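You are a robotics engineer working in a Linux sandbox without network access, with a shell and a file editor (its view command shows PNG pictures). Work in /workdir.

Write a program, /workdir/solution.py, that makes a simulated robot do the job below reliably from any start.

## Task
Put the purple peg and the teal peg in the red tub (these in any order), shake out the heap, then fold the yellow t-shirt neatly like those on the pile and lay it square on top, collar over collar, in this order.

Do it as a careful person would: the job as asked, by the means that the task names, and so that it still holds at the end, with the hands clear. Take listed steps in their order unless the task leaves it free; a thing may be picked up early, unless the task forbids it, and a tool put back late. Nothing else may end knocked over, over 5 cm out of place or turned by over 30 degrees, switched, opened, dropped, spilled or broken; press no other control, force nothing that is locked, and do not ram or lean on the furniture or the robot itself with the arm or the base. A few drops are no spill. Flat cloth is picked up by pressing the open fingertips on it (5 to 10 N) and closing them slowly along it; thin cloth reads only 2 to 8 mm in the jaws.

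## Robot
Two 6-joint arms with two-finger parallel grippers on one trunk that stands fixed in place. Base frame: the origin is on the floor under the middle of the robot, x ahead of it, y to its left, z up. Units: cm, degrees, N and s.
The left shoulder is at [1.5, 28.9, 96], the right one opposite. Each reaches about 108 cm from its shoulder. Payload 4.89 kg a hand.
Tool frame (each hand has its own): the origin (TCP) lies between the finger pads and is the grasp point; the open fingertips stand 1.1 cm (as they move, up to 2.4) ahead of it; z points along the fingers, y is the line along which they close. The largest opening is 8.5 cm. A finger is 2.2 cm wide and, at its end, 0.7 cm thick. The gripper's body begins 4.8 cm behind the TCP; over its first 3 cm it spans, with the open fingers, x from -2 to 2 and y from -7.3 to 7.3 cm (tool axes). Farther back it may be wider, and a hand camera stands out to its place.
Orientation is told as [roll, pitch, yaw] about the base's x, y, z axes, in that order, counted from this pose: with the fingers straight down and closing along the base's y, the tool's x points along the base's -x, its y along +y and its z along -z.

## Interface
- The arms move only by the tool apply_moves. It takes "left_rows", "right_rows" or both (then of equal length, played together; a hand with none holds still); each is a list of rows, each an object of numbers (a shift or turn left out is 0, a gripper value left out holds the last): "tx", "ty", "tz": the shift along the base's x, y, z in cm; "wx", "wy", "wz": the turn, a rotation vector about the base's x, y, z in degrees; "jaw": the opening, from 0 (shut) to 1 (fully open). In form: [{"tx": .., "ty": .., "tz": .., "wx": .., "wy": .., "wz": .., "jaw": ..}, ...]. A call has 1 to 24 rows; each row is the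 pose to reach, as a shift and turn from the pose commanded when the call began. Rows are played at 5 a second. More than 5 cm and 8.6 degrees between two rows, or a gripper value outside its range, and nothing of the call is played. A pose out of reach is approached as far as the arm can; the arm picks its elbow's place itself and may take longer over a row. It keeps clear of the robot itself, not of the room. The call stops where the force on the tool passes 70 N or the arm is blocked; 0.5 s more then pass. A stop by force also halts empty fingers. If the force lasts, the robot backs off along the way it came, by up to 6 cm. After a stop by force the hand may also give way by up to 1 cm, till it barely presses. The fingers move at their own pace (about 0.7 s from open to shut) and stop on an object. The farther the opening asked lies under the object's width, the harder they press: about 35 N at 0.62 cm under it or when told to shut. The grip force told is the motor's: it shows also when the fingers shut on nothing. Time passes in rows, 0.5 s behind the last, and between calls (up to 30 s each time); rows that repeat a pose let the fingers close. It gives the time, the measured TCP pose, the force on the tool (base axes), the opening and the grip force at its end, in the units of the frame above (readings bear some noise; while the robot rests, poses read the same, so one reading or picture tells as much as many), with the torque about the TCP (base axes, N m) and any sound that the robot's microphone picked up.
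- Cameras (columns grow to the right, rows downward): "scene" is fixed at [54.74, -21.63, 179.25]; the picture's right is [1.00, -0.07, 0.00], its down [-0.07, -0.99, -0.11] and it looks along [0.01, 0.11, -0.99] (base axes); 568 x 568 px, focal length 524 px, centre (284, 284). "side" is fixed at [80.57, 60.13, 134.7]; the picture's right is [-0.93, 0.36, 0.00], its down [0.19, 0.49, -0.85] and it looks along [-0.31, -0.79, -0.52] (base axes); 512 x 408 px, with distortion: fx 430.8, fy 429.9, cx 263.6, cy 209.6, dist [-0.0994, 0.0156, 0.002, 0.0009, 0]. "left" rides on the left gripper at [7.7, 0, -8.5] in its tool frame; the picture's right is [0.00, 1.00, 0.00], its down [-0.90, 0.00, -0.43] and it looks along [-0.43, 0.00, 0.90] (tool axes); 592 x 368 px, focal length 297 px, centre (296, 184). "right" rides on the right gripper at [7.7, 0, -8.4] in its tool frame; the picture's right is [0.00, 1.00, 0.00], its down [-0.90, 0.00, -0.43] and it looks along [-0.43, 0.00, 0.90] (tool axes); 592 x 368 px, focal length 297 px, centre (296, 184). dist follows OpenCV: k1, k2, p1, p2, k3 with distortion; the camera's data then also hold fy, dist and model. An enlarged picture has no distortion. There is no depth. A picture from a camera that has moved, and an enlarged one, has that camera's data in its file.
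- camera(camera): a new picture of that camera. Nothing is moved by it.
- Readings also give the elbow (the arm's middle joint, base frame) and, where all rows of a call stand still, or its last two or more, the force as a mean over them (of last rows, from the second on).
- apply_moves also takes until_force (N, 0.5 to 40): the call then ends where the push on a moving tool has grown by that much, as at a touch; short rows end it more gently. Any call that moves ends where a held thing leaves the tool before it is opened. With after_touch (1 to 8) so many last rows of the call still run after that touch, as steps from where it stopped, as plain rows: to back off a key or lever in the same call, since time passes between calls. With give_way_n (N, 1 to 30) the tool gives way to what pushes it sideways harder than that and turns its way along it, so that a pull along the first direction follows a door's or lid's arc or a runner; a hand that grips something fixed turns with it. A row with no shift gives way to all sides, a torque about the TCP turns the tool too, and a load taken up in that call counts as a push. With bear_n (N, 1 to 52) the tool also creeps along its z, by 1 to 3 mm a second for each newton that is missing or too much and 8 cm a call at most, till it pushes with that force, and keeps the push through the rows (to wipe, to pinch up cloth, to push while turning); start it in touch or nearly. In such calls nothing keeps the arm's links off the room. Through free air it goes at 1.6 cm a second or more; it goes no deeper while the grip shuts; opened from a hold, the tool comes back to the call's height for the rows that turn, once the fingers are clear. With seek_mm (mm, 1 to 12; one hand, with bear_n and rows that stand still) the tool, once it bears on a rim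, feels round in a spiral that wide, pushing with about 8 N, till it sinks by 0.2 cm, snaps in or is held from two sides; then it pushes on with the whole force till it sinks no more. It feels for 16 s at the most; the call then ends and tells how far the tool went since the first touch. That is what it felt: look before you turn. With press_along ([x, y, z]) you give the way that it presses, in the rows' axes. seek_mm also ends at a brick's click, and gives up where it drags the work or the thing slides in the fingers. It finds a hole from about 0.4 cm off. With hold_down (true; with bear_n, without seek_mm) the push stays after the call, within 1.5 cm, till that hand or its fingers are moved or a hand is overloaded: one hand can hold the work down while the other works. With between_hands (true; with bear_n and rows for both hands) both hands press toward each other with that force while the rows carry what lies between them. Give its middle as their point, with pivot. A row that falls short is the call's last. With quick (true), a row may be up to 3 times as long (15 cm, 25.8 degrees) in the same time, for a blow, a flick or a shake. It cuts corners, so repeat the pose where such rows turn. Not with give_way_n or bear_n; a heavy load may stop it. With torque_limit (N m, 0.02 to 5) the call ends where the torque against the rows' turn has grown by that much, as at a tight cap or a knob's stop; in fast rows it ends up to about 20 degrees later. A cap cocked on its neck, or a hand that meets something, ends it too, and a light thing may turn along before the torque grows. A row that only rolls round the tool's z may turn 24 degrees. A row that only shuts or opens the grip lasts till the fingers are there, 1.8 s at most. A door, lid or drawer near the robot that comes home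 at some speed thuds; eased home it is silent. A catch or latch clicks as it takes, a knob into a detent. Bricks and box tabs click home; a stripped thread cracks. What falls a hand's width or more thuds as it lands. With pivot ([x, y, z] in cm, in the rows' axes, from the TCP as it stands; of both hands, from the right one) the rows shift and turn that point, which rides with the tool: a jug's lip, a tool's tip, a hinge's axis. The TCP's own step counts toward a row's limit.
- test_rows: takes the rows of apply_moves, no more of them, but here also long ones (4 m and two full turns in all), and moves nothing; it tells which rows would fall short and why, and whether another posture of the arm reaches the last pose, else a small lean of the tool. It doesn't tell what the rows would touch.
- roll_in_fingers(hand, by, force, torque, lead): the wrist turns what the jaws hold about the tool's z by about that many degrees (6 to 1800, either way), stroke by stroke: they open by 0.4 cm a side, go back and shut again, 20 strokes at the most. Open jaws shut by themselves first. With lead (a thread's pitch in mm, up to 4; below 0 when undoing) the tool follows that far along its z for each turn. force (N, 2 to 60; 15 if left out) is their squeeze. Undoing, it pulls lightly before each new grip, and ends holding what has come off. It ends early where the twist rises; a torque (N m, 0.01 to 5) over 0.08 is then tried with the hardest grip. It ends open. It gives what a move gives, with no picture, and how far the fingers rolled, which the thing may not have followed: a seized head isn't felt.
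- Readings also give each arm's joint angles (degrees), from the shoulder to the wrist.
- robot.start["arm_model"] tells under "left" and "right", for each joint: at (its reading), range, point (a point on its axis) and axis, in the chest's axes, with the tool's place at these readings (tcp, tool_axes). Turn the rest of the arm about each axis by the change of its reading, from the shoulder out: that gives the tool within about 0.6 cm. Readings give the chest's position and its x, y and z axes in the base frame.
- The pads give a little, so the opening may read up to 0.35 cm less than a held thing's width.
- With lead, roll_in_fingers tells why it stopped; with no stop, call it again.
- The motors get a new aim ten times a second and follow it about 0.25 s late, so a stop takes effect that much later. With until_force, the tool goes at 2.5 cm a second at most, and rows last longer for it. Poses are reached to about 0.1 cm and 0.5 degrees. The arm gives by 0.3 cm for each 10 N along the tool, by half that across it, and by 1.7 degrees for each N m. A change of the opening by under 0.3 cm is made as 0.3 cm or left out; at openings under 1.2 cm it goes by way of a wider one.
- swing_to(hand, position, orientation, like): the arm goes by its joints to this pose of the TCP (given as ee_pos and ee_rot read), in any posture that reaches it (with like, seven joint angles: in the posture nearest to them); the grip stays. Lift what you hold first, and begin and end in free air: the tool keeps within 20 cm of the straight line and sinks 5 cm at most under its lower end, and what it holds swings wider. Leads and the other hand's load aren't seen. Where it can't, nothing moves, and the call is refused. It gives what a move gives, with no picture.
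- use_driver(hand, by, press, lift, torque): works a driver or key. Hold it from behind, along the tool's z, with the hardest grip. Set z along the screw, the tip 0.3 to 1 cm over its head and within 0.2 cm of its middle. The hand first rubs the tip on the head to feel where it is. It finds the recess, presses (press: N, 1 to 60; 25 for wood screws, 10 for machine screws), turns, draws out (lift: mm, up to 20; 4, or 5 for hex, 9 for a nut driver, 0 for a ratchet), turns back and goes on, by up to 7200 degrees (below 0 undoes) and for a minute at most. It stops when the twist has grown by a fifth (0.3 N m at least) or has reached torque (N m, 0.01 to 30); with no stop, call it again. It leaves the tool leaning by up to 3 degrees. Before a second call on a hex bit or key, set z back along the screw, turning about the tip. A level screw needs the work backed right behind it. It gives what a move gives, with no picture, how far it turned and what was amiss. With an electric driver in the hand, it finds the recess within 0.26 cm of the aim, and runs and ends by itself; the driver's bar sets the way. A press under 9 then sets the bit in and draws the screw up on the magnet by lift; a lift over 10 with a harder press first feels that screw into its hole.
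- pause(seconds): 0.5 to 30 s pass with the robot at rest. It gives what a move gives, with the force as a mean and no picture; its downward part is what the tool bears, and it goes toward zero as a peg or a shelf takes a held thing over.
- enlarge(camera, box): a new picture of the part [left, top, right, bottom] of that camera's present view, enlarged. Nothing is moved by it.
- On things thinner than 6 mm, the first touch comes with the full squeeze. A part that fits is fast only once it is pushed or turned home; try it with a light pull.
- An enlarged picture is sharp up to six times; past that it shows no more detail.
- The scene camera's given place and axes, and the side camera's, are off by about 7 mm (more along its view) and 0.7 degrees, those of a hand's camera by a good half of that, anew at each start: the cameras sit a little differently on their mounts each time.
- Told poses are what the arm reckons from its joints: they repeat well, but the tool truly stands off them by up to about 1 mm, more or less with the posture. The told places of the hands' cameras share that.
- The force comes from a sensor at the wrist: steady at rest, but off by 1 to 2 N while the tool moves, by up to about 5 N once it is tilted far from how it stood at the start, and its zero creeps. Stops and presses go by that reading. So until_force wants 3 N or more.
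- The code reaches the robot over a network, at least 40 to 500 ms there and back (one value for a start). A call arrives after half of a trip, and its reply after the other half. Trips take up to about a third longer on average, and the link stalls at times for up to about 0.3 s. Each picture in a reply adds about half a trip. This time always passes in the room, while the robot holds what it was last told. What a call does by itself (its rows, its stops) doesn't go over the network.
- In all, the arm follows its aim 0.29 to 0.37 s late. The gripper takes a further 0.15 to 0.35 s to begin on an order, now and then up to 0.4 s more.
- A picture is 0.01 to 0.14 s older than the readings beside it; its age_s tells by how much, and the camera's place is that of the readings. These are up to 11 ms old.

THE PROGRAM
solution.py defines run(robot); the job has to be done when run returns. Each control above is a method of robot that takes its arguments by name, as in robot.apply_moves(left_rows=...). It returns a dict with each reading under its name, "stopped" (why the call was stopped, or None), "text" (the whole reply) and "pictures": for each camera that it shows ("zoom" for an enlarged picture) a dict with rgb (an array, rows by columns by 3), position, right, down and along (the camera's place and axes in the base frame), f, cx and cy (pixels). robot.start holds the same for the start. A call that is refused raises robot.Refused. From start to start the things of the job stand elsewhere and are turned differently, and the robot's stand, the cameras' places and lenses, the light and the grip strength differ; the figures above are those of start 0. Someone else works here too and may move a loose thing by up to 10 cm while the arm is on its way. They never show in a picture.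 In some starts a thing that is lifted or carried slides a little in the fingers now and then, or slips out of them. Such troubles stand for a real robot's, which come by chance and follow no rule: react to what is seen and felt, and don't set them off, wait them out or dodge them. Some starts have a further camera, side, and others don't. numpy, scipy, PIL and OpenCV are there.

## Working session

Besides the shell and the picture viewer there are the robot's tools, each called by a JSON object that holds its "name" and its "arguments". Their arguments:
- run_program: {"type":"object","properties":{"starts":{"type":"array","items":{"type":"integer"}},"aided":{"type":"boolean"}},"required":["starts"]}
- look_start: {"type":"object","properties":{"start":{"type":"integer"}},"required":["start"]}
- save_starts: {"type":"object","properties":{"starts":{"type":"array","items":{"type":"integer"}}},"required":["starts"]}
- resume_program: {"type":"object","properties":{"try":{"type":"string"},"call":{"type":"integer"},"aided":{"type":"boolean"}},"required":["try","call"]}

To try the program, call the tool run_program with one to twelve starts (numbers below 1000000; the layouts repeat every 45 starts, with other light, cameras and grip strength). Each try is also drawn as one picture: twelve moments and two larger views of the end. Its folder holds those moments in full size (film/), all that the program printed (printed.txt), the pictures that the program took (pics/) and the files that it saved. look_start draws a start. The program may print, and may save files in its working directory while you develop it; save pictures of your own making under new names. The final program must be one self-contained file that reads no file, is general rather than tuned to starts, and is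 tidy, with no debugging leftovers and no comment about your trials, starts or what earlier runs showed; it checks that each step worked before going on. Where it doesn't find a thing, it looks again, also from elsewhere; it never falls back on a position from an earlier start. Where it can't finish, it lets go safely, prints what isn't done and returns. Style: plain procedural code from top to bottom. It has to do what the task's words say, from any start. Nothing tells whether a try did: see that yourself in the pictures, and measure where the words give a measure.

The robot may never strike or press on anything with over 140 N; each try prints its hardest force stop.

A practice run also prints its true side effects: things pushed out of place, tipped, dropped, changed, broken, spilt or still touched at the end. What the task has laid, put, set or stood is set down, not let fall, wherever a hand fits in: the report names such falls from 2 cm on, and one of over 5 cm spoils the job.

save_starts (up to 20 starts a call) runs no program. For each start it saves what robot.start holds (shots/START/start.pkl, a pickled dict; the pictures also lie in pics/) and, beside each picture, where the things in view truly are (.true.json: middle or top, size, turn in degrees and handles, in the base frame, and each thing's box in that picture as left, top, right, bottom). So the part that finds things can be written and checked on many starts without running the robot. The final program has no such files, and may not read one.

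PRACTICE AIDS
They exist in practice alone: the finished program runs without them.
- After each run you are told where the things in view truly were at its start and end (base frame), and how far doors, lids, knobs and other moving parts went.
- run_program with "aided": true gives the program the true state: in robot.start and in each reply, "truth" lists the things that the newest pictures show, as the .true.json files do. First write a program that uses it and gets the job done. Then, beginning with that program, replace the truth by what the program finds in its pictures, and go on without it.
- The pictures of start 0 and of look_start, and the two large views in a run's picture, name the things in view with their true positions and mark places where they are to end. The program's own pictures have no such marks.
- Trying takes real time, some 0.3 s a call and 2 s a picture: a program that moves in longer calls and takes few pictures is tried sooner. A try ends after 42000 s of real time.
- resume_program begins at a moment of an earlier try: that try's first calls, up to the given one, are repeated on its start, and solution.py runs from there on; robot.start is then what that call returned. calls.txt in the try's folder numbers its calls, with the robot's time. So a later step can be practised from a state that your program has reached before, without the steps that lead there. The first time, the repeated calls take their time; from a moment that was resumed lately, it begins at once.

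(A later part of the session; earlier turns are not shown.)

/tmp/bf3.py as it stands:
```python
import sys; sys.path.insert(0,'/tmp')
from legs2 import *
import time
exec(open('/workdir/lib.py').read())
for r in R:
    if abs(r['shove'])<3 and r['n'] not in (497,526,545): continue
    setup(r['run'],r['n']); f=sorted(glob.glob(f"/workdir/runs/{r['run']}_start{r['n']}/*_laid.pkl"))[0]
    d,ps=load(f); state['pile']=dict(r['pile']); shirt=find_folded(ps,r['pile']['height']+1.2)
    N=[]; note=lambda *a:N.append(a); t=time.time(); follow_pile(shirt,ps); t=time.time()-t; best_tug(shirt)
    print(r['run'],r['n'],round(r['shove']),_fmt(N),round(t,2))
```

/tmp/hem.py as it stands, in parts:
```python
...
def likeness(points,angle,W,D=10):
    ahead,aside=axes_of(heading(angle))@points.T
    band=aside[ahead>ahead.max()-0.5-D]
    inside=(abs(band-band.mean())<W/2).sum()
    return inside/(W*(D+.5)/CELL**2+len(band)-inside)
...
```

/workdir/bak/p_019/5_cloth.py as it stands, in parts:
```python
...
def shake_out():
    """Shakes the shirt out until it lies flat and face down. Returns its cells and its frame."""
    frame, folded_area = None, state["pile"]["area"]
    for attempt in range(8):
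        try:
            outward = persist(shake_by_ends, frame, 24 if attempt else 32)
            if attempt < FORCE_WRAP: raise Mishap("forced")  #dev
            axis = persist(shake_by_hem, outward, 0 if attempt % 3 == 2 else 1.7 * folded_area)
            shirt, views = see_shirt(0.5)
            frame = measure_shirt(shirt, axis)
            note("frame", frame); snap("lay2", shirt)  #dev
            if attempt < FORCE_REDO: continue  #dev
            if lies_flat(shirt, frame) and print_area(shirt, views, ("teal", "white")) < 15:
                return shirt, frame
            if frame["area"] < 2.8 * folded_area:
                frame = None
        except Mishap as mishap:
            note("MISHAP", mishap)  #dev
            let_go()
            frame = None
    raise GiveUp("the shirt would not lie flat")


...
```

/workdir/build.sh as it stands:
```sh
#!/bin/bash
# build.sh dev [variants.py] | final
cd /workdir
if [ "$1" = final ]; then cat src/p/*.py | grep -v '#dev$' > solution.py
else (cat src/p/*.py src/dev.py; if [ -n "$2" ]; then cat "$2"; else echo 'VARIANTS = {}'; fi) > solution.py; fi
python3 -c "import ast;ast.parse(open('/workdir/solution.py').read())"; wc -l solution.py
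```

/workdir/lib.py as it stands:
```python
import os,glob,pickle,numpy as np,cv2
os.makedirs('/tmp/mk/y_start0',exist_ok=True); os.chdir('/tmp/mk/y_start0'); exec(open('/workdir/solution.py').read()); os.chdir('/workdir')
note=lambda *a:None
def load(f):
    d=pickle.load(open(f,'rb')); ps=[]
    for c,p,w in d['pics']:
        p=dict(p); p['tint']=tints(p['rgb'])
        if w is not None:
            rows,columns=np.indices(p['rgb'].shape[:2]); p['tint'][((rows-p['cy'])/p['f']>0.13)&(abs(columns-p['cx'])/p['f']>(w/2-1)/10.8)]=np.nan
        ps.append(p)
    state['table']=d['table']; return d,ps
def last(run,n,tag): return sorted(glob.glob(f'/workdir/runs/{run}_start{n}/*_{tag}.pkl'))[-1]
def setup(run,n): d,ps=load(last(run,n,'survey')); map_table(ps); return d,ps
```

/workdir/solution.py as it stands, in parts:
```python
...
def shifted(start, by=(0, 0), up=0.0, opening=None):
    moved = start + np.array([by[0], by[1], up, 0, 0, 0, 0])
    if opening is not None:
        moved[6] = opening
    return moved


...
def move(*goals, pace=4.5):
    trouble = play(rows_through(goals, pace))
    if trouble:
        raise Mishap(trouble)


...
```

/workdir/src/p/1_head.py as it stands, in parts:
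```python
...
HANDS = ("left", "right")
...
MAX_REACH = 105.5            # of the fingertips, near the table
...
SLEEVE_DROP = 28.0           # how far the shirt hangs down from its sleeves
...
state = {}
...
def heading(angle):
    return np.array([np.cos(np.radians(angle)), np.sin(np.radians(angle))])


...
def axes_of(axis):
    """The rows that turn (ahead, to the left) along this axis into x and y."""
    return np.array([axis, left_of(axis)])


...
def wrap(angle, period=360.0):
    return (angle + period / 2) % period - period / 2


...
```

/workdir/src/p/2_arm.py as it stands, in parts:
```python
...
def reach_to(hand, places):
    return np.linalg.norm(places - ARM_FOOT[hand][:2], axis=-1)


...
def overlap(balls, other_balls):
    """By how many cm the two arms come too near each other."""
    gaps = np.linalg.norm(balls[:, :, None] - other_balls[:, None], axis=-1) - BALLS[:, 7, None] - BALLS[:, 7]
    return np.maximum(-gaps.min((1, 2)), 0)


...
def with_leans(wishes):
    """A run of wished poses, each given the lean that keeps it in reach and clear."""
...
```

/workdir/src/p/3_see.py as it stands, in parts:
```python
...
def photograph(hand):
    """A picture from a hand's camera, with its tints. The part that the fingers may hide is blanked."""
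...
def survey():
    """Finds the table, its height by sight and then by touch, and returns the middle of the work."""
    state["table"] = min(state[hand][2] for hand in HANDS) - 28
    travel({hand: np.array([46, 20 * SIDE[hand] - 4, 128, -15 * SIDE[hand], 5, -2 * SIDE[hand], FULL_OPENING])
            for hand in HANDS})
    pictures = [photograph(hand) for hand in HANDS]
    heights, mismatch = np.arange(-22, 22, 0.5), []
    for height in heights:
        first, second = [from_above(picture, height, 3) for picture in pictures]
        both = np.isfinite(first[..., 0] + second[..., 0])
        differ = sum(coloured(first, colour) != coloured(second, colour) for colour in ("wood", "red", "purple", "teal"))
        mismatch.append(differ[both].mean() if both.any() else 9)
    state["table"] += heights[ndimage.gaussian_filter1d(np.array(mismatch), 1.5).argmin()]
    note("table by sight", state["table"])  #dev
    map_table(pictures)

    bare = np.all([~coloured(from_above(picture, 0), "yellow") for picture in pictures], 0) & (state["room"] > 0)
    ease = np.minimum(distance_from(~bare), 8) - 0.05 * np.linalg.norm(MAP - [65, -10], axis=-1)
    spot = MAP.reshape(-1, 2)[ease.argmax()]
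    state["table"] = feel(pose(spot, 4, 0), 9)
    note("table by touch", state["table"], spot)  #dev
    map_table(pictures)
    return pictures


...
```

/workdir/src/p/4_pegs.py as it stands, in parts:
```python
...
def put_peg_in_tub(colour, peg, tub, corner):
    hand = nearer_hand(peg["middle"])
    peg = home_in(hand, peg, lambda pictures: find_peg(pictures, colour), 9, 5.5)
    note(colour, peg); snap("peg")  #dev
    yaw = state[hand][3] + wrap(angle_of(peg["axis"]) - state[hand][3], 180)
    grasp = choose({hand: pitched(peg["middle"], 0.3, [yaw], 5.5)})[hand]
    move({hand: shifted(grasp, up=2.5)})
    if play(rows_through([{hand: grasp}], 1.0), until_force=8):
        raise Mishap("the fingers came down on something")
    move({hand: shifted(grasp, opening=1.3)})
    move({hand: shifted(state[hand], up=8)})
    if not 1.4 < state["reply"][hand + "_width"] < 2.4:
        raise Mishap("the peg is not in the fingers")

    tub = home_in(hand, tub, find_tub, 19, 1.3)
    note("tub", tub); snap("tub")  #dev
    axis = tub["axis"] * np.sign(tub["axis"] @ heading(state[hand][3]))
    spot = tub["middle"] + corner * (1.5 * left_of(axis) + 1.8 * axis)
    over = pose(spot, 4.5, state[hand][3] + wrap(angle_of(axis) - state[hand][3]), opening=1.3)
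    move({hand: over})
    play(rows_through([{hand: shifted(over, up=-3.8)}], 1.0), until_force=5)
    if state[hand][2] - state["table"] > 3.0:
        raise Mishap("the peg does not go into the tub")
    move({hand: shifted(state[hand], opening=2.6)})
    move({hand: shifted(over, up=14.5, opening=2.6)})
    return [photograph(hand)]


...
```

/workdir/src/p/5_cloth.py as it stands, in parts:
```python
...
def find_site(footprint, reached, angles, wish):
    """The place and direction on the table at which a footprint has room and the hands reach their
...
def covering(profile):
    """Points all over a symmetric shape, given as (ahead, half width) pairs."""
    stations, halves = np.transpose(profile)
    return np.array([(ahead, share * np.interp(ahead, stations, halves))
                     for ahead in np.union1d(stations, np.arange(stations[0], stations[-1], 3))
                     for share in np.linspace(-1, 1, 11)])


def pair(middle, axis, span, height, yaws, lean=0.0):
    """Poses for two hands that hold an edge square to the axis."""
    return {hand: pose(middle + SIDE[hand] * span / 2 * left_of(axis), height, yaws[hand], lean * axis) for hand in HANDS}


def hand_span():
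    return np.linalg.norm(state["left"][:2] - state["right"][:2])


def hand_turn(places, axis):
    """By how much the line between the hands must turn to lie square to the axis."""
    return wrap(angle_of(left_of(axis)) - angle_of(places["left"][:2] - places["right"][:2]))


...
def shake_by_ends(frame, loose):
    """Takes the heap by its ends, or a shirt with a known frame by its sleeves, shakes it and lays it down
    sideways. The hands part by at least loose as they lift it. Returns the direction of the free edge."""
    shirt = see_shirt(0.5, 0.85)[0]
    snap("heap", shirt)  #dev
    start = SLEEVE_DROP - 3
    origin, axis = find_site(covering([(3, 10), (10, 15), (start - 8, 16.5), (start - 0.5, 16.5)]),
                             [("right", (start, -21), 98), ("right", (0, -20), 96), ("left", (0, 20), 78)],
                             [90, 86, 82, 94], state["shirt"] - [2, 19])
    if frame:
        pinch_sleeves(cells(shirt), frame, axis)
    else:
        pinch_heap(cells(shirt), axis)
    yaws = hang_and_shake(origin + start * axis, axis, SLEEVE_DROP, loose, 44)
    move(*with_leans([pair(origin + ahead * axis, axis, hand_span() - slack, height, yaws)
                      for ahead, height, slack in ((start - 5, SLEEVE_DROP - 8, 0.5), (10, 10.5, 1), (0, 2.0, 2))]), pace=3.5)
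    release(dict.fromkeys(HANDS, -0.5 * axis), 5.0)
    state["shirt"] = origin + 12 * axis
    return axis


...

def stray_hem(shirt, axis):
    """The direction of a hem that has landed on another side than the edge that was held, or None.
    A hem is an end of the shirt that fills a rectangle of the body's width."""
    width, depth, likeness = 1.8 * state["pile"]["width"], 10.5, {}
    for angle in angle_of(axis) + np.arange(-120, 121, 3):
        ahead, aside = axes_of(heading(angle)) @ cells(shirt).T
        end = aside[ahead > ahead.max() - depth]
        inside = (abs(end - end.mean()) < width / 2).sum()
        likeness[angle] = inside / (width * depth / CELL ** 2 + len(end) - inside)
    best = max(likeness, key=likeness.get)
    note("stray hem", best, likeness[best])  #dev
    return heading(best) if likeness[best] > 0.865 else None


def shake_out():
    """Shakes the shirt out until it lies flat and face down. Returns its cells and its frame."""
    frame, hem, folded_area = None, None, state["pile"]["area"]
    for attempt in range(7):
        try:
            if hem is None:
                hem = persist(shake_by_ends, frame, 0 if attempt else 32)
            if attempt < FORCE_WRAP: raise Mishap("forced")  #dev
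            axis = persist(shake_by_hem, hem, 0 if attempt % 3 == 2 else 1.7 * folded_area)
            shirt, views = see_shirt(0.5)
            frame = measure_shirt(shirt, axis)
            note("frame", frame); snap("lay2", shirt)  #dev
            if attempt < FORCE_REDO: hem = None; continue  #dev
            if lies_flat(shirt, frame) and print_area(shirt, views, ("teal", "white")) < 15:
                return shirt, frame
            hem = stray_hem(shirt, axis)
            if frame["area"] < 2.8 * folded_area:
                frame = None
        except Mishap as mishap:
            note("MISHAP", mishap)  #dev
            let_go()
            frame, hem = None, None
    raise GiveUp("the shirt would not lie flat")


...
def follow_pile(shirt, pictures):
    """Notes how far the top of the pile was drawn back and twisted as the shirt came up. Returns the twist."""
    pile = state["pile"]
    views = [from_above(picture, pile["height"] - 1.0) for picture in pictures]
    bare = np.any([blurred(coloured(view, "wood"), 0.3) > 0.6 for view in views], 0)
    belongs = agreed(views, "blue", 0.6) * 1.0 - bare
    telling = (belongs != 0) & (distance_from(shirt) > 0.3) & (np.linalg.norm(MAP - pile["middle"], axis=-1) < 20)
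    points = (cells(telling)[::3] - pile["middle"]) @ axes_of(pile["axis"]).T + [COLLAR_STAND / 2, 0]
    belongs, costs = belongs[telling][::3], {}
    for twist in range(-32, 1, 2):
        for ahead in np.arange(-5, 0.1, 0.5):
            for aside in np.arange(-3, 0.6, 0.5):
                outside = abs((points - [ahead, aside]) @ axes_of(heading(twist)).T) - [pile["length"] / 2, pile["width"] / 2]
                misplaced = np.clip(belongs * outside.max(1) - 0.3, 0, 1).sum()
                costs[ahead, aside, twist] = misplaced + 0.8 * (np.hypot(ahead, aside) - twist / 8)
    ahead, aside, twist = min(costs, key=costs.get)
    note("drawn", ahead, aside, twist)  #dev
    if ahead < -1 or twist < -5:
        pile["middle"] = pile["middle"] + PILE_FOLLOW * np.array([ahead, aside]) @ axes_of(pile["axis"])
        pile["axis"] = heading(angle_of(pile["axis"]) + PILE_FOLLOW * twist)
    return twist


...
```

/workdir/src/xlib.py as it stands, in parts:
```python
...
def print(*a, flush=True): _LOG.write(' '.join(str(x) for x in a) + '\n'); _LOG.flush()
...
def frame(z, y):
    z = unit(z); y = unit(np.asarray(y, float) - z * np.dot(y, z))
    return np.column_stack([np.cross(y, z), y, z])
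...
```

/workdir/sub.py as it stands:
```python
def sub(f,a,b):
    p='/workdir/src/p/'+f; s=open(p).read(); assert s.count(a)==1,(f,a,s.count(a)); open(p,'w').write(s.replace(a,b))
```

```bash
cd /workdir; cat > /tmp/e4.py <<'E'
from sub import sub
sub('5_cloth.py','''def stray_hem(shirt, axis):
    """The direction of a hem that has landed on another side than the edge that was held, or None.
    A hem is an end of the shirt that fills a rectangle of the body's width."""''','''def stray_hem(shirt, frame, axis):
    """The direction of a hem that has landed on another side than the edge that was held, or None.
    A hem is an end of the shirt that fills a rectangle of the body's width. If the held edge is too
    wide to be one, the likeliest other end will do."""''')
sub('5_cloth.py','''    return heading(best) if likeness[best] > 0.865 else None''','''    sideways = frame["width"] > 1.13 * width and frame["length"] > width
    return heading(best) if sideways or likeness[best] > 0.865 else None''')
sub('5_cloth.py','hem = stray_hem(shirt, axis)','hem = stray_hem(shirt, frame, axis)')
sub('5_cloth.py','for attempt in range(7):','for attempt in range(8):')
E
PYTHONPATH=/workdir python3 /tmp/e4.py; ./build.sh dev; cat mockall.sh; cat mock.py | head -120
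```

```text
1595 solution.py
cd /workdir; (python3 mock.py 0 1 2 3 4 5 6 7 8 9 > /tmp/a.txt 2>&1 & python3 mock.py 10 11 12 13 14 15 16 17 18 19 > /tmp/b.txt 2>&1; wait); cat /tmp/a.txt /tmp/b.txt | cut -c1-330
import pickle,sys,os,json,numpy as np,cv2,time
from scipy.spatial.transform import Rotation as Rot
src=open('/workdir/solution.py').read()
D=np.diag([-1.,1,-1]); HN=('left','right')
def hd(a): return np.array([np.cos(np.radians(a)),np.sin(np.radians(a))])
def lf(v): return np.array([-v[1],v[0]])
def rect(c,yaw,a,b): e=hd(yaw);f=lf(e); return np.array([c+e*a/2*i+f*b/2*j for i,j in((1,1),(-1,1),(-1,-1),(1,-1))])
def layout(no):
    tr={}
    for c in ('scene','left','right','side'):
        for t in json.load(open(f'/workdir/shots/{no}/pics/000_{c}.true.json'))['things']: tr[t['name']]=t
    return {**pickle.load(open('/workdir/layouts.pkl','rb'))[no],**tr}
class Refused(Exception): pass
class R:
    Refused=Refused
    def __init__(s,no,g):
        s.g=g; s.start=pickle.load(open(f'/workdir/shots/{no}/start.pkl','rb')); tr=layout(no); s.no=no
        s.H=H=np.array(tr['yellow t-shirt']['centre'][:2]); get=lambda k,d:(np.array(tr[k]['centre'][:2]),tr[k]['yaw']) if k in tr else d
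        s.o={'tub':get('red tub',0),'purple':get('purple peg',0),'teal':get('teal peg',0),'basket':get('small washing basket',(H+[-8,32],-135)),'pile':get('folded blue t-shirt',(H+[22.5,-38.5],-42))}
        s.p={h:(np.array(s.start[h+'_ee_pos']),Rot.from_euler('xyz',s.start[h+'_ee_rot'],degrees=True).as_matrix()@D) for h in HN}
        s.w={h:8.5 for h in HN}; s.held={h:None for h in HN}; s.t=0; s.stage=0; s.sg=1 if tr['yellow t-shirt']['neck'][0]>H[0] else -1; s.worst=0
        s.shirt=[(H+s.sg*np.array([[11.5,-5],[10.5,3.5],[4,4],[0,9],[-8,4],[-12,2],[-9,-3],[-3,-7]]),0,0.6,(205,175,70)),(rect(H,0,9,8),0,9,(205,175,70))]
    def rep(s,stopped=None):
        r={'clock':round(s.t,1),'text':'','stopped':stopped,'pictures':{}}
        for h in HN:
            r[h+'_ee_pos']=s.p[h][0].tolist(); r[h+'_ee_rot']=Rot.from_matrix(s.p[h][1]@D).as_euler('xyz',degrees=True).tolist(); r[h+'_width']=s.w[h]; r[h+'_contact_force']=[0,0,0]; r[h+'_finger_force']=0
        return r
    def tip(s,h): return s.p[h][0]+2.4*s.p[h][1][:,2]
    def released(s):
        Y=(205,175,70); a,b=s.tip('left')[:2],s.tip('right')[:2]; m=(a+b)/2; l=(a-b)/np.linalg.norm(a-b); ax=-lf(l); s.stage+=1
        if s.stage==3 and s.g.get('FORCE_REDO') and not hasattr(s,'redone'): s.stage=1; s.redone=1; s.sg=-1
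        P=lambda pts,o,ax:np.array([o+p*ax+q*lf(ax) for p,q in pts])
        if s.stage==1:
            s.shirt=[(P([(-1,20),(4,19),(23,14.5),(23,-14.5),(4,-19),(-1,-20)],m,ax),0,.6,Y)]
            s.shirt+=[(P([(1,2),(4,2),(4,-2),(1,-2)],m,ax),.6,.6,(225,85,55))] if s.sg>0 else [(P([(1,8),(4,8),(4,-8),(1,-8)],m,ax),.6,.6,(225,220,210))]
        else:
            if s.stage==2: s.fr=(m-2.7*ax,ax)
            half=lambda f:[(0,6.6),(40,8.6),(41,6),(39,0)] if f else [(0,15.5),(25,15.5),(23,18.5),(31,22.5),(38.5,15.5),(41,6),(39,0)]
            if s.stage<6: s.shirt=[(P(half(s.stage>3)+[(p,-q) for p,q in half(s.stage>4)[::-1]],*s.fr),0,.6,Y)]

            if s.stage==2 and os.environ.get('STRAY') and not hasattr(s,'stray'):
                s.stray=1; s.stage=1; a=float(os.environ['STRAY']); e=np.array([np.cos(np.radians(a))*ax+np.sin(np.radians(a))*lf(ax)])[0]
                s.shirt=[(P([(16,15.5),(-5,15.5),(-12,21),(-17,5),(-17,-5),(-12,-21),(-5,-15.5),(16,-15.5)],m+16*ax,e),0,.6,Y)]
            if s.stage==6: s.shirt=[(P([(-17,7.6),(4,8.8),(4,-8.8),(-17,-7.6)],m,ax),0,2,Y)]
            if s.stage==7: s.shirt=[(P([(-3,8.3),(19,9.3),(19,-9.3),(-3,-8.3)],m,-ax),0,2,Y),(P([(-1,7),(2,7),(2,-7),(-1,-7)],m,-ax),2,2,(225,220,210))]
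            if s.stage>=8:
                c,y=s.o['pile']; k=s.stage-8
                s.shirt=[(P([(-11.5,9.5),(12,9.5),(12,-9.5),(-11.5,-9.5)],c+(2*hd(y+90)+1.5*hd(y))*(k==0),hd(y+90+12*(k==0))),4.2,6.3,Y)]
    def apply_moves(s,until_force=None,quick=False,**k):
        n=None; base=dict(s.p); stopped=None; k={h:k[h+'_rows'] for h in HN if h+'_rows' in k}; ns={len(v) for v in k.values()}
        assert len(ns)==1 and 1<=min(ns)<=24,ns
        for i in range(min(ns)):
            rel=False; s.t+=.2
            for h,rows in k.items():
                w=rows[i]; p=base[h][0]+[w['tx'],w['ty'],w['tz']]; Rr=Rot.from_rotvec(np.radians([w['wx'],w['wy'],w['wz']])).as_matrix()@base[h][1]
                q=3 if quick else 1
                assert np.linalg.norm(p-s.p[h][0])<=5*q and np.degrees(Rot.from_matrix(Rr@s.p[h][1].T).magnitude())<=8.6*q,'step'
                s.p[h]=(p,Rr); t=s.tip(h)
                fl=78.2 if np.linalg.norm(t[:2]-s.o['pile'][0])<9 else 74
                if until_force and until_force<20 and t[2]<fl: s.p[h]=(p+[0,0,fl-t[2]],Rr); stopped='touch'
                if s.held[h] in s.o: s.o[s.held[h]]=(t[:2],np.degrees(np.arctan2(-Rr[1,0],-Rr[0,0])))
                if 'jaw' in w:
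                    assert 0<=w['jaw']<=1; j=w['jaw']*8.5
                    if j<1.4 and not s.held[h] and t[2]<80.5:
                        for c in ('purple','teal'):
                            if np.linalg.norm(t[:2]-s.o[c][0])<1.5: s.held[h]=c
                        if j<.1 and not s.held[h] and np.linalg.norm(s.o['tub'][0]-s.o['teal'][0])<6 and t[2]<(80.5 if s.stage>=8 else 76): s.held[h]='cloth'
                    if j>2 and s.held[h]: rel|=s.held[h]=='cloth'; s.held[h]=None
                    s.w[h]=j if not s.held[h] else .4 if s.held[h]=='cloth' else 1.64
            if until_force==3 and np.linalg.norm(s.tip('left')-s.tip('right'))>(28 if s.stage==1 else 41): stopped='taut'
            if rel and not getattr(s,'slipped',0)==1: s.released()
            elif rel: s.slipped=2
            if os.environ.get('SLIP')==str(s.stage) and not hasattr(s,'slipped') and s.held['right']=='cloth' and s.tip('right')[2]>float(os.environ.get('Z',80)):
                s.held['right']=None; s.w['right']=0; s.slipped=1 if s.held['left'] else 2; stopped='the held thing left the tool'
            s.check()
            if stopped: break
        s.t+=.7
        return s.rep(stopped)
    def check(s):
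        g=s.g; st=g['state']
        if 'table' not in st: return
        old=st['reply']; st['reply']=s.rep(); sh=[g['arm_balls'](h,g['measured_pose'](h,st[h][3])[None]) for h in HN]; o=g['overlap'](sh[0][0],sh[1][0])[0]
        if max(o,sh[0][1][0],sh[1][1][0])>0.9: s.bad.append((round(s.t,1),[f for f in (sys._getframe(i).f_code.co_name for i in (3,4,5)) if f not in('play','move')][0],s.stage,round(o,1),round(sh[0][1][0],1),round(sh[1][1][0],1)))
        st['reply']=old
    def camera(s,camera):
        p=dict(s.start['pictures'][camera])
        if camera in HN:
            t,Rr=s.p[camera]; p.update(position=t+Rr@[7.7,0,-8.5],right=Rr@[0,1,0],down=Rr@[-.903,0,-.43],along=Rr@[-.43,0,.903])
            im=np.full((368,592,3),(120,117,110),'u1')
            def draw(poly,z0,z1,col):
                poly=np.vstack([np.linspace(a,b,40) for a,b in zip(poly,np.roll(poly,-1,0))]); out=[]
                for z in np.linspace(z0,z1,max(1,int((z1-z0)*2))):
                    d=np.c_[poly,np.full(len(poly),74+z)]-p['position']; w=d@p['along']; ok=w>2
                    if ok.sum()>2: cv2.fillPoly(im,[np.rint(np.c_[p['cx']+p['f']*(d@p['right'])/w,p['cy']+p['f']*(d@p['down'])/w][ok]*8).astype('i4')],col,cv2.LINE_AA,3)
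            c=s.H+[-49,7]; u=hd(-45);v=hd(45)
            draw(np.array([c,c+u*160,c+u*160+v*72,c+v*72]),0,0,(200,170,125))
            draw(rect(*s.o['basket'],28,19),0,8.5,(225,222,210)); draw(rect(*s.o['tub'],15,9),0,3,(175,65,50))
            draw(rect(*s.o['pile'],18.9,22.9),0,2.1,(50,85,55)); draw(rect(*s.o['pile'],18.9,22.9),2.1,4.2,(85,130,190))
            c,y=s.o['pile']; draw(np.array([c+a*hd(y+90)+b*hd(y) for a,b in [(9,5),(6,0),(9,-5),(6.8,0)]]),4.2,4.2,(60,95,150))
            for k,col in (('purple',(140,85,185)),('teal',(55,165,150))):
                if k not in s.held.values(): draw(rect(*s.o[k],8.4,1.8),0,1.6,col)
            if 'cloth' not in s.held.values():
                for l in s.shirt: draw(*l)
            elif s.stage==7:
                y=np.degrees(np.arctan2(-s.p['right'][1][1,0],-s.p['right'][1][0,0])); draw(s.tip('right')[:2]+np.array([[-3,-2.8],[19,-3],[19,15.5],[-3,14]])@np.array([hd(y+90),hd(y+180)]),0,2,(205,175,70))
            p['rgb']=im
        r=s.rep(); r['pictures']={camera:p}; s.t+=.3; return r
    def enlarge(s,camera,box): assert box[0]<box[2] and box[1]<box[3],box; r=s.camera(camera); r['pictures']={'zoom':r['pictures'][camera]}; return r
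    def pause(s,seconds): s.t+=seconds; return s.rep()
if __name__=='__main__':
  for no in map(int,sys.argv[1:]):
    d=f'/tmp/mk/x_start{no}'; os.makedirs(d,exist_ok=True); os.chdir(d); os.system('rm -f *'); g={}; exec(compile(src,'solution.py','exec'),g)
    g.update(eval(os.environ.get('V','{}'))); r=R(no%45,g); r.bad=[]; t0=time.process_time(); g['run'](r)
    bad={}
    for b in [b for b in r.bad if 'peg' not in b[1]]: k=b[1:3]; bad[k]=np.maximum(bad.get(k,0),b[3:]).round(1)
    print('start',no,'sim',round(r.t),'cpu',round(time.process_time()-t0,1),'stage',r.stage,{k:v.tolist() for k,v in bad.items()})
```

```bash
cd /workdir; ./mockall.sh; python3 score.py 020,021,022 | awk '{a[$1" "$2]=$0} END{for(k in a) print a[k]}' | sort | cut -c1-170; ls runs/022_start545/pics | tail -8; cat runs/022_start545/printed.txt; cat runs/022_start545/pics/$(ls runs/022_start545/pics | grep json | grep -v true | tail -1)
```

```text
start 0 sim 252 cpu 6.3 stage 9 {}
start 1 sim 255 cpu 7.1 stage 9 {}
start 2 sim 255 cpu 8.4 stage 9 {}
start 3 sim 255 cpu 7.7 stage 9 {}
start 4 sim 263 cpu 7.6 stage 9 {}
start 5 sim 252 cpu 7.5 stage 9 {}
start 6 sim 252 cpu 7.3 stage 9 {}
start 7 sim 254 cpu 7.7 stage 9 {}
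start 8 sim 257 cpu 7.4 stage 9 {}
start 9 sim 259 cpu 7.4 stage 9 {}
start 10 sim 256 cpu 6.6 stage 9 {}
start 11 sim 259 cpu 6.8 stage 9 {}
start 12 sim 255 cpu 7.3 stage 9 {('travel', 5): [1.1, 0.0, 0.0]}
start 13 sim 254 cpu 7.8 stage 9 {}
start 14 sim 253 cpu 7.7 stage 9 {}
start 15 sim 260 cpu 7.6 stage 9 {('feel', 0): [0.0, 0.0, 1.2]}
start 16 sim 260 cpu 8.0 stage 9 {}
start 17 sim 254 cpu 7.7 stage 9 {}
start 18 sim 257 cpu 7.6 stage 9 {}
start 19 sim 257 cpu 7.4 stage 9 {}
020 30   19.7x21.8 f-0.3 c-0.8 l+1.0 r-0.1 fill0.77 own 19.4x20.9 a+6 fill 0.79 out 1.4 neck [10.3  2.7] (0.1, 4.9) seen pile off [0.1 0.1] -0.4
020 31   22.5x24.1 f+0.2 c+1.0 l+2.6 r+1.0 fill0.76 own 22.2x22.2 a-7 fill 0.82 out 2.0 neck [11.3 -2. ] (-0.6, 4.1) seen pile off [-0.4  0.4] 1.5
020 32   19.2x24.0 f-0.9 c+2.0 l-2.6 r+2.9 fill0.75 own 19.6x20.6 a-17 fill 0.84 out 2.0 neck [12.3 -2.2] (-0.7, 3.7) seen pile off [ 0.1 -0.7] 0.9
020 33   21.5x24.9 f+1.5 c+0.5 l+3.1 r-0.6 fill0.74 own 19.2x24.4 a+13 fill 0.82 out 2.0 neck [10.2  4.3] (0.1, 4.6) seen pile off [ 0.4 -0.1] 0.1
020 34   19.8x22.5 f-0.2 c-0.1 l-1.0 r+1.9 fill0.76 own 19.9x20.6 a-9 fill 0.80 out 1.5 neck [11.5 -3. ] (-1.9, 4.5) seen pile off [-0.1 -0.2] 1.0
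020 453  19.3x22.0 f-1.3 c+0.4 l-1.0 r+1.5 fill0.82 own 19.3x21.2 a-5 fill 0.83 out 1.4 neck [11.7  0.1] (-0.1, 4.1) seen pile off [ 0.4 -0.6] 0.6
020 461  22.3x24.7 f+0.8 c+1.0 l+5.0 r-1.5 fill0.68 own 21.6x23.0 a+33 fill 0.73 out 2.1 neck [8.6 6.1] (0.8, 4.9) seen pile off [0.1 0.3] 0.8
020 463  20.7x24.7 f+1.1 c+0.7 l+0.8 r+1.1 fill0.79 own 20.6x24.1 a-2 fill 0.80 out 1.5 neck [11.6 -0.9] (0.0, 4.4) seen pile off [-0.1  0.1] 1.2
020 471  18.4x23.9 f+0.7 c+0.2 l+0.5 r-1.0 fill0.85 own 18.2x23.6 a-0 fill 0.85 out 1.3 neck [11.3 -0.1] (0.0, 4.1) seen pile off [0.2 0.2] 1.6
020 475  21.5x23.7 f-2.2 c+3.0 l+0.3 r+2.2 fill0.81 own 21.3x23.0 a-6 fill 0.82 out 1.4 neck [12.8  1.2] (0.4, 3.9) seen pile off [ 0.5 -0.6] 1.0
020 476  19.4x23.6 f+0.1 c+0.6 l-0.3 r+0.8 fill0.85 own 19.4x22.8 a-3 fill 0.86 out 1.4 neck [11.6 -1.2] (-0.3, 3.5) seen pile off [-0.1 -0.1] 1.1
020 479  19.6x26.9 f+1.6 c+2.4 l-1.8 r+2.6 fill0.81 own 19.4x26.3 a-1 fill 0.82 out 1.9 neck [11.9 -1.8] (-1.4, 4.7) seen pile off [ 0.4 -0.5] 0.8
021 497  21.4x23.9 f+0.1 c+0.9 l+1.8 r+0.6 fill0.83 own 20.7x23.8 a+6 fill 0.85 out 1.5 neck [11.2  1.5] (0.1, 3.8) seen pile off [ 0.3 -0.3] 0.5
021 498  19.1x22.8 f+0.4 c-0.6 l-0.5 r+0.7 fill0.86 own 18.9x22.5 a-0 fill 0.86 out 1.2 neck [9.8 0.5] (0.1, 3.8) seen pile off [ 0.2 -0.6] 0.6
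021 506  19.9x23.4 f+2.1 c-1.6 l+2.6 r-1.6 fill0.80 own 18.9x23.5 a+11 fill 0.82 out 1.8 neck [8.6 5.2] (0.1, 3.9) seen pile off [0.1 0.1] 0.2
021 514  19.4x23.1 f+1.7 c-1.6 l-0.3 r+0.9 fill0.87 own 19.3x22.3 a-3 fill 0.88 out 1.3 neck [ 9.2 -0.1] (0.5, 3.8) seen pile off [-0.8 -0.8] 1.5
021 516  20.8x22.7 f+1.4 c-1.6 l+2.0 r-0.1 fill0.83 own 20.4x22.3 a-4 fill 0.84 out 1.3 neck [9.  1.7] (0.2, 3.7) seen pile off [0.2 0. ] 1.1
021 520  21.8x24.2 f+2.7 c-1.3 l+0.4 r+2.4 fill0.78 own 21.6x23.9 a-2 fill 0.78 out 1.7 neck [ 9.1 -1.8] (0.1, 3.3) seen pile off [0.3 0.1] 0.6
021 524  21.9x24.0 f+1.0 c+0.1 l+1.3 r+1.7 fill0.77 own 21.4x22.6 a+8 fill 0.82 out 2.2 neck [9.2 3.8] (2.5, 4.8) seen pile off [ 0.  -0.7] 0.8
021 525  19.3x24.0 f+3.9 c-2.8 l+1.1 r-0.7 fill0.80 own 18.5x23.8 a+6 fill 0.82 out 1.5 neck [8.5 3.2] (0.1, 4.3) seen pile off [-0.2 -0. ] 0.1
021 526  18.6x22.8 f+2.5 c-2.6 l-0.4 r+0.1 fill0.84 own 18.4x22.5 a-4 fill 0.84 out 1.2 neck [8.1 0.5] (1.0, 4.1) seen pile off [0.2 0. ] 0.9
021 528  18.6x22.7 f+1.4 c-1.7 l+1.1 r-1.4 fill0.83 own 18.0x22.4 a+9 fill 0.84 out 1.9 neck [8.9 1.5] (0.1, 3.8) seen pile off [-0.2 -0. ] 0.5
021 529  18.4x25.1 f+5.4 c-3.1 l-2.9 r+2.3 fill0.79 own 18.1x24.8 a-0 fill 0.79 out 1.7 neck [ 7.4 -4.7] (0.1, 4.2) seen pile off [-3.3 -2. ] 1.2
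022 543  19.4x22.5 f-0.8 c+0.4 l-0.8 r+1.3 fill0.83 own 19.1x21.9 a-3 fill 0.84 out 1.3 neck [10.  -0.1] (1.2, 4.2) seen pile off [ 0.4 -0.4] 0.6
022 545  20.6x22.7 f-0.1 c-0.1 l+1.2 r+0.5 fill0.83 own 20.3x22.3 a+2 fill 0.84 out 1.6 neck [10.1  1. ] (0.1, 3.8) seen pile off [0.2 0. ] 1.1
022 551  20.4x22.7 f+2.5 c-2.8 l-0.7 r+2.3 fill0.82 own 19.9x22.5 a-5 fill 0.83 out 1.5 neck [ 7.5 -0.2] (0.5, 3.8) seen pile off [-2.7 -1.3] -0.1
022 553  22.5x22.9 f-1.1 c+1.1 l+1.0 r+2.5 fill0.83 own 22.0x22.8 a+3 fill 0.83 out 1.5 neck [11.5  0.9] (0.1, 3.6) seen pile off [ 0.5 -0.6] 0.5
022 565  19.4x23.3 f+0.6 c-0.2 l-0.6 r+1.1 fill0.80 own 19.1x22.1 a-6 fill 0.84 out 1.4 neck [10.1  0.2] (0.2, 4.0) seen pile off [-0.7 -0.8] -0.2
022 569  20.1x25.2 f+1.0 c+1.3 l-0.6 r+1.8 fill0.78 own 20.3x22.9 a-8 fill 0.83 out 1.8 neck [11.9 -0.8] (-2.0, 3.6) seen pile off [ 0.1 -0.3] 0.7
022 570  19.9x22.8 f+0.6 c-0.7 l+0.7 r+0.2 fill0.82 own 19.5x22.4 a+6 fill 0.83 out 1.6 neck [9. 2.] (0.1, 3.5) seen pile off [ 0.3 -0.6] -0.3
022 572  19.8x22.8 f+0.9 c-1.0 l+0.2 r+0.6 fill0.81 own 19.4x22.5 a-7 fill 0.82 out 1.4 neck [ 9.8 -1. ] (0.8, 3.7) seen pile off [-0.3  0.1] 1.1
022 573  20.0x22.0 f+4.7 c-5.6 l+0.6 r+0.5 fill0.74 own 19.3x20.9 a+10 fill 0.79 out 1.8 neck [ 4.7 -0.4] (0.2, 4.0) seen pile off [-5.6 -2.6] 0.1
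022 574  19.3x22.6 f+0.1 c-0.4 l+0.4 r+0.0 fill0.87 own 19.0x22.2 a+2 fill 0.87 out 1.3 neck [ 9.5 -0.2] (1.3, 3.6) seen pile off [-0.1  0.5] 1.7
527 -
547 -
552 -
149_right.json
149_right.png
157_left.json
157_left.png
163_right.json
163_right.png
165_right.json
165_right.png
{"position": [85.22, -61.69, 113.83], "right": [-0.6319, 0.7751, -0.0014], "down": [0.5863, 0.4792, 0.6532], "along": [0.5069, 0.4119, -0.7572], "f": 296.8, "cx": 296.0, "cy": 184.0, "age_s": 0.037}
```

```bash
cd /workdir; cat > /tmp/e5.py <<'E'
from sub import sub
sub('4_pegs.py','''    move({hand: shifted(over, up=14.5, opening=2.6)})
    return [photograph(hand)]
''','''    move({hand: shifted(over, up=14.5, opening=2.6)})
''')
sub('3_see.py','"""Finds the table, its height by sight and then by touch, and returns the middle of the work."""','"""Finds the table, and its height by sight and then by touch. Returns the pictures that it took."""')
E
PYTHONPATH=/workdir python3 /tmp/e5.py; ./build.sh final; python3 -m pyflakes solution.py 2>&1 | head; python3 - <<'E'
import ast,re,collections
s=open('/workdir/solution.py').read(); t=ast.parse(s)
names=collections.Counter(n.id for n in ast.walk(t) if isinstance(n,ast.Name) and isinstance(n.ctx,ast.Load))
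defs=[n.name for n in t.body if isinstance(n,(ast.FunctionDef,ast.ClassDef))]+[x.id for n in t.body if isinstance(n,ast.Assign) for tt in n.targets for x in ast.walk(tt) if isinstance(x,ast.Name)]
print('unused',[d for d in defs if not names[d]])
import builtins
for f in t.body:
    if isinstance(f,ast.FunctionDef):
        st={n.id for n in ast.walk(f) if isinstance(n,ast.Name) and isinstance(n.ctx,ast.Store)}|{a.arg for n in ast.walk(f) if isinstance(n,ast.arguments) for a in n.args+([n.vararg] if n.vararg else [])+([n.kwarg] if n.kwarg else [])}|{n.name for n in ast.walk(f) if isinstance(n,ast.ExceptHandler) and n.name}
        ld={n.id for n in ast.walk(f) if isinstance(n,ast.Name) and isinstance(n.ctx,ast.Load)}
        u=st-ld-{'_'}; g=ld-st-set(defs)-set(dir(builtins))-{'np','cv2','ndimage','Rotation'}
        if u or g: print(f.name,'unused',u,'undefined',g)
print(max(map(len,s.split('\n'))), [i+1 for i,l in enumerate(s.split('\n')) if len(l)>125])
print(re.findall(r'\n\n\n\n',s), 'dev' in s)
E
sed -n 48,100p solution.py
```

```text
1462 solution.py
python3.13: No module named pyflakes
unused ['run']
move unused set() undefined {'pace'}
put_pegs_in_tub unused {'mishap'} undefined set()
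persist unused {'missed'} undefined set()
shake_out unused {'mishap'} undefined set()
fold_side unused {'missed'} undefined set()
fold_hem_up unused {'missed'} undefined set()
square_up unused {'missed'} undefined set()
132 [298, 319, 1014, 1029, 1035, 1186, 1376]
[] False
ELBOW_ROOM = 5.5             # how far a pinching hand wants to be from a rim
HELD_WIDTH = 0.08            # shut jaws that read more than this hold something
THICKEST_CLOTH = 1.9         # and cloth reads less than this

# Pinching cloth.
HEAP_OPENING = 5.5           # of the jaws, for a heap
EDGE_OPENING = 4.2           # for a flat edge
FOLD_OPENING = 5.0           # for the thick edge of a folded shirt
EDGE_CLEARANCE = 1.5         # how far outside a cloth's edge the outer finger comes down
EDGE_BITE = EDGE_OPENING - EDGE_CLEARANCE
EDGE_FOLLOW = 0.7            # the share of a finger's stroke by which the hand follows it inward

# Shaking out.
SLEEVE_DROP = 28.0           # how far the shirt hangs down from its sleeves
HEM_DROP = 39.5              # and from its hem
SWING_REACH = 36.0           # how far past the hem's place the hands swing

# Folding.
FOLD_ARCH = 0.8              # the height of a carried edge's way, as a share of half its span
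FOLD_LEAN = 12.0             # of the hands as they lay an edge down
WIDTH_MARGIN = -0.3          # what is added to the pile's width to space the folds, which spread
LENGTH_MARGIN = 0.4          # and to its length
TAPER = 1.5                  # how much farther in each side is folded at the hem than at the collar
FOLD_CREEPS = (0.45, -0.25)  # how far the left and the right fold creep in past their lines
COLLAR_SHIFT = 1.3           # turning the shirt shears its layers; the folds are set off to the left
HEM_SHIFT = 1.0              # by this much at the collar and at the hem, so that they end up centred

# Turning the folded shirt front up.
STICKING_OUT = 3.3           # a corner that lies this far outside its place is tucked in first
LAY_DRAG = 3.0               # how far it is drawn along the table as it is laid down
LAY_LEAN = 15.0              # of the hands as they do so
FLIP_ANGLES = (125, 130, 135, 140, 145)  # directions for its collar then, the best first

# Drawing it onto the pile.
CORNER_PITCH = 32.0          # the lean of the hand as it pinches the corner
DRAG_PITCH = 16.0            # and as it draws
DRAG_REACH = 108.8           # of the fingertips, above the pile
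DRAG_LIFT = 10.5             # how high over the pile the corner is carried
DRAG_DESCENT = 1.6           # the slope at which it comes down
DRAG_CENTRE = 2.5            # how far toward the collar from the shirt's middle its friction acts
DRAG_SPREAD = 8.0            # the mean distance of the friction from there
LOOK_DISTANCE = 17.0         # how far before the goal the trailing shirt is looked at
LAST_LEG = np.array([0.85, 0.65, 0.45, 0.33, 0.22, 0.11, 0])  # the shares of that distance left at each step
HEADING_AIM = -3.5           # the trailing error at which it ends straight
TURN_PER_SWERVE = 3.9        # degrees that it turns for each cm by which the way is bent
SWERVES = (-1.5, 5.5)        # the most by which it is bent outward and inward
OVERSHOOT = np.array([1.4, 0.7])  # how far the shirt lags behind the hand: ahead, to the left
CRAMPED_SHIFT = np.array([1.1, 0])    # how the goal is moved where the way runs along the end of the arm's reach
ASKEW_SHIFT = np.array([0.6, -0.85])  # and for each cm of bend that there is no room for
MOST_ASKEW = 5.5             # the most of such cm that tugs can make up for
WIDEST_PULLS = (4.5, 3.6)    # how far beside the pile's middle the pull may pass, with reach to spare and without

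# Squaring it up there.
```

```bash
cd /workdir; python3 - <<'E'
import re,glob
for f in glob.glob('/workdir/src/p/*.py'):
    s=open(f).read()
    s=re.sub(r'except (\w+) as (mishap|missed):\n(\s+note\("\w+"), \2\)',r'except \1:\n\3, sys.exc_info()[1])',s)
    open(f,'w').write(s)
E
./build.sh final; grep -n "except" solution.py; awk 'length>120 {print NR": "$0}' solution.py
```

```text
1462 solution.py
815:            except Mishap:
899:        except Missed:
1092:        except Mishap:
1142:        except Mishap:
1180:        except Missed:
1428:        except Mishap:
1460:    except (Mishap, GiveUp, robot.Refused, ValueError, IndexError) as trouble:
298:             best[hand] = few[(costs[hand][few] + weight * overlap(balls[hand][few], balls[other][best[other]][None])).argmin()]
319:     return poses, ((poses[:, 4:6] - lean) ** 2).sum(1) / 400 + (wrap(poses[:, 3] - yaws[0], 180) / 15) ** 2 + abs(poses[:, 3]) / 1e4
363:             arguments[hand + "_rows"] = [dict(zip(("tx", "ty", "tz", "wx", "wy", "wz"), step)) for step in steps.tolist()]
399:     return choose({hand: leaning(shifted(low, up=max(state["table"] + CRUISE - low[2], 0))) for hand, low in poses.items()})
493:     right, down, depth = np.moveaxis(rays @ np.column_stack([picture[axis] for axis in ("right", "down", "along")]), -1, 0)
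596:         differ = sum(coloured(first, colour) != coloured(second, colour) for colour in ("wood", "red", "purple", "teal"))
807:     pegs = {colour: search(lambda new: find_peg(new, colour), pictures, colour + " peg") for colour in ("purple", "teal")}
863:     wishes = [{hand: shifted(state[hand], share * aways[hand], up) for hand in aways} for share, up in ((1, 0.3), (1.3, 5))]
919:         cost = np.maximum(2.0 - room, 0) ** 2 + 0.04 * np.linalg.norm(origins - wish, axis=1) + abs(angle - angles[0]) / 10
939:     return {hand: pose(middle + SIDE[hand] * span / 2 * left_of(axis), height, yaws[hand], lean * axis) for hand in HANDS}
1014:                       for ahead, height, slack in ((start - 5, SLEEVE_DROP - 8, 0.5), (10, 10.5, 1), (0, 2.0, 2))]), pace=3.5)
1029:     hem, axis = find_site(covering([(-2.5, 8), (-0.5, 16), (2, 17), (6, 16), (19, 15.5), (24, 19), (30, 23), (36, 23), (41, 10)]),
1035:                 key=lambda way: (abs(hand_turn(way, axis)) > 125, max(reach_to(hand, way[hand]) for hand in HANDS) > MAX_REACH))
1186:             move(*with_leans([{hand: shifted(state[hand], -back * axis, 6) for hand in HANDS} for back in (0, nearer - 2.2)]),
1236:     wishes = [pair(start + ahead * axis, axis, span, height, yaws) for ahead, height in ((1, 7), (4, 17), (4, length + 4))]
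1239:                     {hand: yaws[hand] + share * turn for hand in HANDS}, -share * LAY_LEAN) for share in (0.33, 0.67, 1)]
1240:     wishes += [pair(edge + ahead * facing, -facing, span, height, {hand: yaws[hand] + turn for hand in HANDS}, -LAY_LEAN)
1290:         outside = (abs(axes_of(pile["axis"]) @ (place - pile["middle"])) - [pile["length"] / 2, pile["width"] / 2]).max()
1351:     rest = np.column_stack([np.interp(-LAST_LEG * to_go[stop], -to_go[stop:], each[stop:]) for each in (*places.T, turns)])
1376:                 outside = abs((points - [ahead, aside]) @ axes_of(heading(twist)).T) - [pile["length"] / 2, pile["width"] / 2]
```

```bash
cd /workdir; cat > /tmp/e6.py <<'E'
from sub import sub
sub('2_arm.py','''            best[hand] = few[(costs[hand][few] + weight * overlap(balls[hand][few], balls[other][best[other]][None])).argmin()]
''','''            crowding = overlap(balls[hand][few], balls[other][best[other]][None])
            best[hand] = few[(costs[hand][few] + weight * crowding).argmin()]
''')
sub('2_arm.py','''    return poses, ((poses[:, 4:6] - lean) ** 2).sum(1) / 400 + (wrap(poses[:, 3] - yaws[0], 180) / 15) ** 2 + abs(poses[:, 3]) / 1e4
''','''    twist = (wrap(poses[:, 3] - yaws[0], 180) / 15) ** 2 + abs(poses[:, 3]) / 1e4
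    return poses, ((poses[:, 4:6] - lean) ** 2).sum(1) / 400 + twist
''')
sub('5_cloth.py','''    move(*with_leans([pair(origin + ahead * axis, axis, hand_span() - slack, height, yaws)
                      for ahead, height, slack in ((start - 5, SLEEVE_DROP - 8, 0.5), (10, 10.5, 1), (0, 2.0, 2))]), pace=3.5)
''','''    wishes = [pair(origin + ahead * axis, axis, hand_span() - slack, height, yaws)
              for ahead, height, slack in ((start - 5, SLEEVE_DROP - 8, 0.5), (10, 10.5, 1), (0, 2.0, 2))]
    move(*with_leans(wishes), pace=3.5)
''')
sub('5_cloth.py','''    hem, axis = find_site(covering([(-2.5, 8), (-0.5, 16), (2, 17), (6, 16), (19, 15.5), (24, 19), (30, 23), (36, 23), (41, 10)]),
''','''    footprint = covering([(-2.5, 8), (-0.5, 16), (2, 17), (6, 16), (19, 15.5), (24, 19), (30, 23), (36, 23), (41, 10)])
    hem, axis = find_site(footprint,
''')
sub('5_cloth.py','''                key=lambda way: (abs(hand_turn(way, axis)) > 125, max(reach_to(hand, way[hand]) for hand in HANDS) > MAX_REACH))
''','''                key=lambda way: (abs(hand_turn(way, axis)) > 125,
                                 max(reach_to(hand, way[hand]) for hand in HANDS) > MAX_REACH))
''')
sub('5_cloth.py','''            move(*with_leans([{hand: shifted(state[hand], -back * axis, 6) for hand in HANDS} for back in (0, nearer - 2.2)]),
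                 pace=2.5)
''','''            wishes = [{hand: shifted(state[hand], -back * axis, 6) for hand in HANDS} for back in (0, nearer - 2.2)]
            move(*with_leans(wishes), pace=2.5)
''')
sub('5_cloth.py','''    belongs, costs = belongs[telling][::3], {}
''','''    belongs, half, costs = belongs[telling][::3], np.array([pile["length"], pile["width"]]) / 2, {}
''')
sub('5_cloth.py','''                outside = abs((points - [ahead, aside]) @ axes_of(heading(twist)).T) - [pile["length"] / 2, pile["width"] / 2]
''','''                outside = abs((points - [ahead, aside]) @ axes_of(heading(twist)).T) - half
''')
E
PYTHONPATH=/workdir python3 /tmp/e6.py; ./build.sh dev; python3 /tmp/bf3.py | tail -3; python3 /tmp/legs4.py | tail -3; STRAY=90 python3 mock.py 1 2; SLIP=7 python3 mock.py 3;  ./build.sh final; ./mockall.sh; cp -r src/p bak/p_023
```

```text
1599 solution.py
022 553 -3 [[drawn 0 -0.5 0] [error [ 0.9 -1.   3.5] [1 1.8 1.71] 2.447 0.221]] 0.36
022 565 -11 [[drawn -1 -0.5 -10] [error [2.1 0.3 6.1] [-1 3.8 -1.14] 5.999 0.7383]] 0.4
022 573 -33 [[drawn -4 -1.5 -32] [error [ 3.5  0.  15.7] [-1 6.6 -1.98] 22.2 3.84]] 0.39
022 572 L32 wanted  2.7 sw  2.7 askew 0.0 wide 3.4 more 0.0 [5.6 3.3 2.6 2.2] -> [5.6 3.3 2.6 2.3] end [-8. -7.] -> [-8. -7.] simang -0 skew  +6.0 [1.  0.6] 
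022 573 L33 wanted -2.6 sw -1.5 askew 1.1 wide 5.1 more 2.0 [6.9 6.2 4.6 3.7] -> [6.2 4.4 2.9 2.1] end [-8.  -7.8] -> [-8.2 -7.3] simang +4 skew  -0.4 [ 0.6 -3.4] SHOVE -33
022 574 L34 wanted  4.2 sw  4.2 askew 0.0 wide 3.6 more 0.0 [6.5 3.4 2.6 2.2] -> [6.5 3.3 2.5 2.2] end [-7.4 -6.7] -> [-7.4 -6.7] simang +0 skew  +4.5 [1.3 0.5] 
start 1 sim 283 cpu 10.2 stage 9 {}
start 2 sim 283 cpu 9.8 stage 9 {}
start 3 sim 271 cpu 7.6 stage 9 {}
1467 solution.py
start 0 sim 251 cpu 7.4 stage 9 {}
start 1 sim 254 cpu 6.8 stage 9 {}
start 2 sim 254 cpu 8.5 stage 9 {}
start 3 sim 254 cpu 6.7 stage 9 {}
start 4 sim 263 cpu 6.0 stage 9 {}
start 5 sim 251 cpu 5.8 stage 9 {}
start 6 sim 251 cpu 6.1 stage 9 {}
start 7 sim 253 cpu 6.4 stage 9 {}
start 8 sim 256 cpu 6.7 stage 9 {}
start 9 sim 259 cpu 7.0 stage 9 {}
start 10 sim 255 cpu 7.6 stage 9 {}
start 11 sim 258 cpu 7.4 stage 9 {}
start 12 sim 255 cpu 8.3 stage 9 {('travel', 5): [1.1, 0.0, 0.0]}
start 13 sim 253 cpu 6.3 stage 9 {}
start 14 sim 252 cpu 6.1 stage 9 {}
start 15 sim 260 cpu 5.8 stage 9 {('feel', 0): [0.0, 0.0, 1.2]}
start 16 sim 259 cpu 6.2 stage 9 {}
start 17 sim 254 cpu 6.2 stage 9 {}
start 18 sim 257 cpu 6.4 stage 9 {}
start 19 sim 256 cpu 7.0 stage 9 {}
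```

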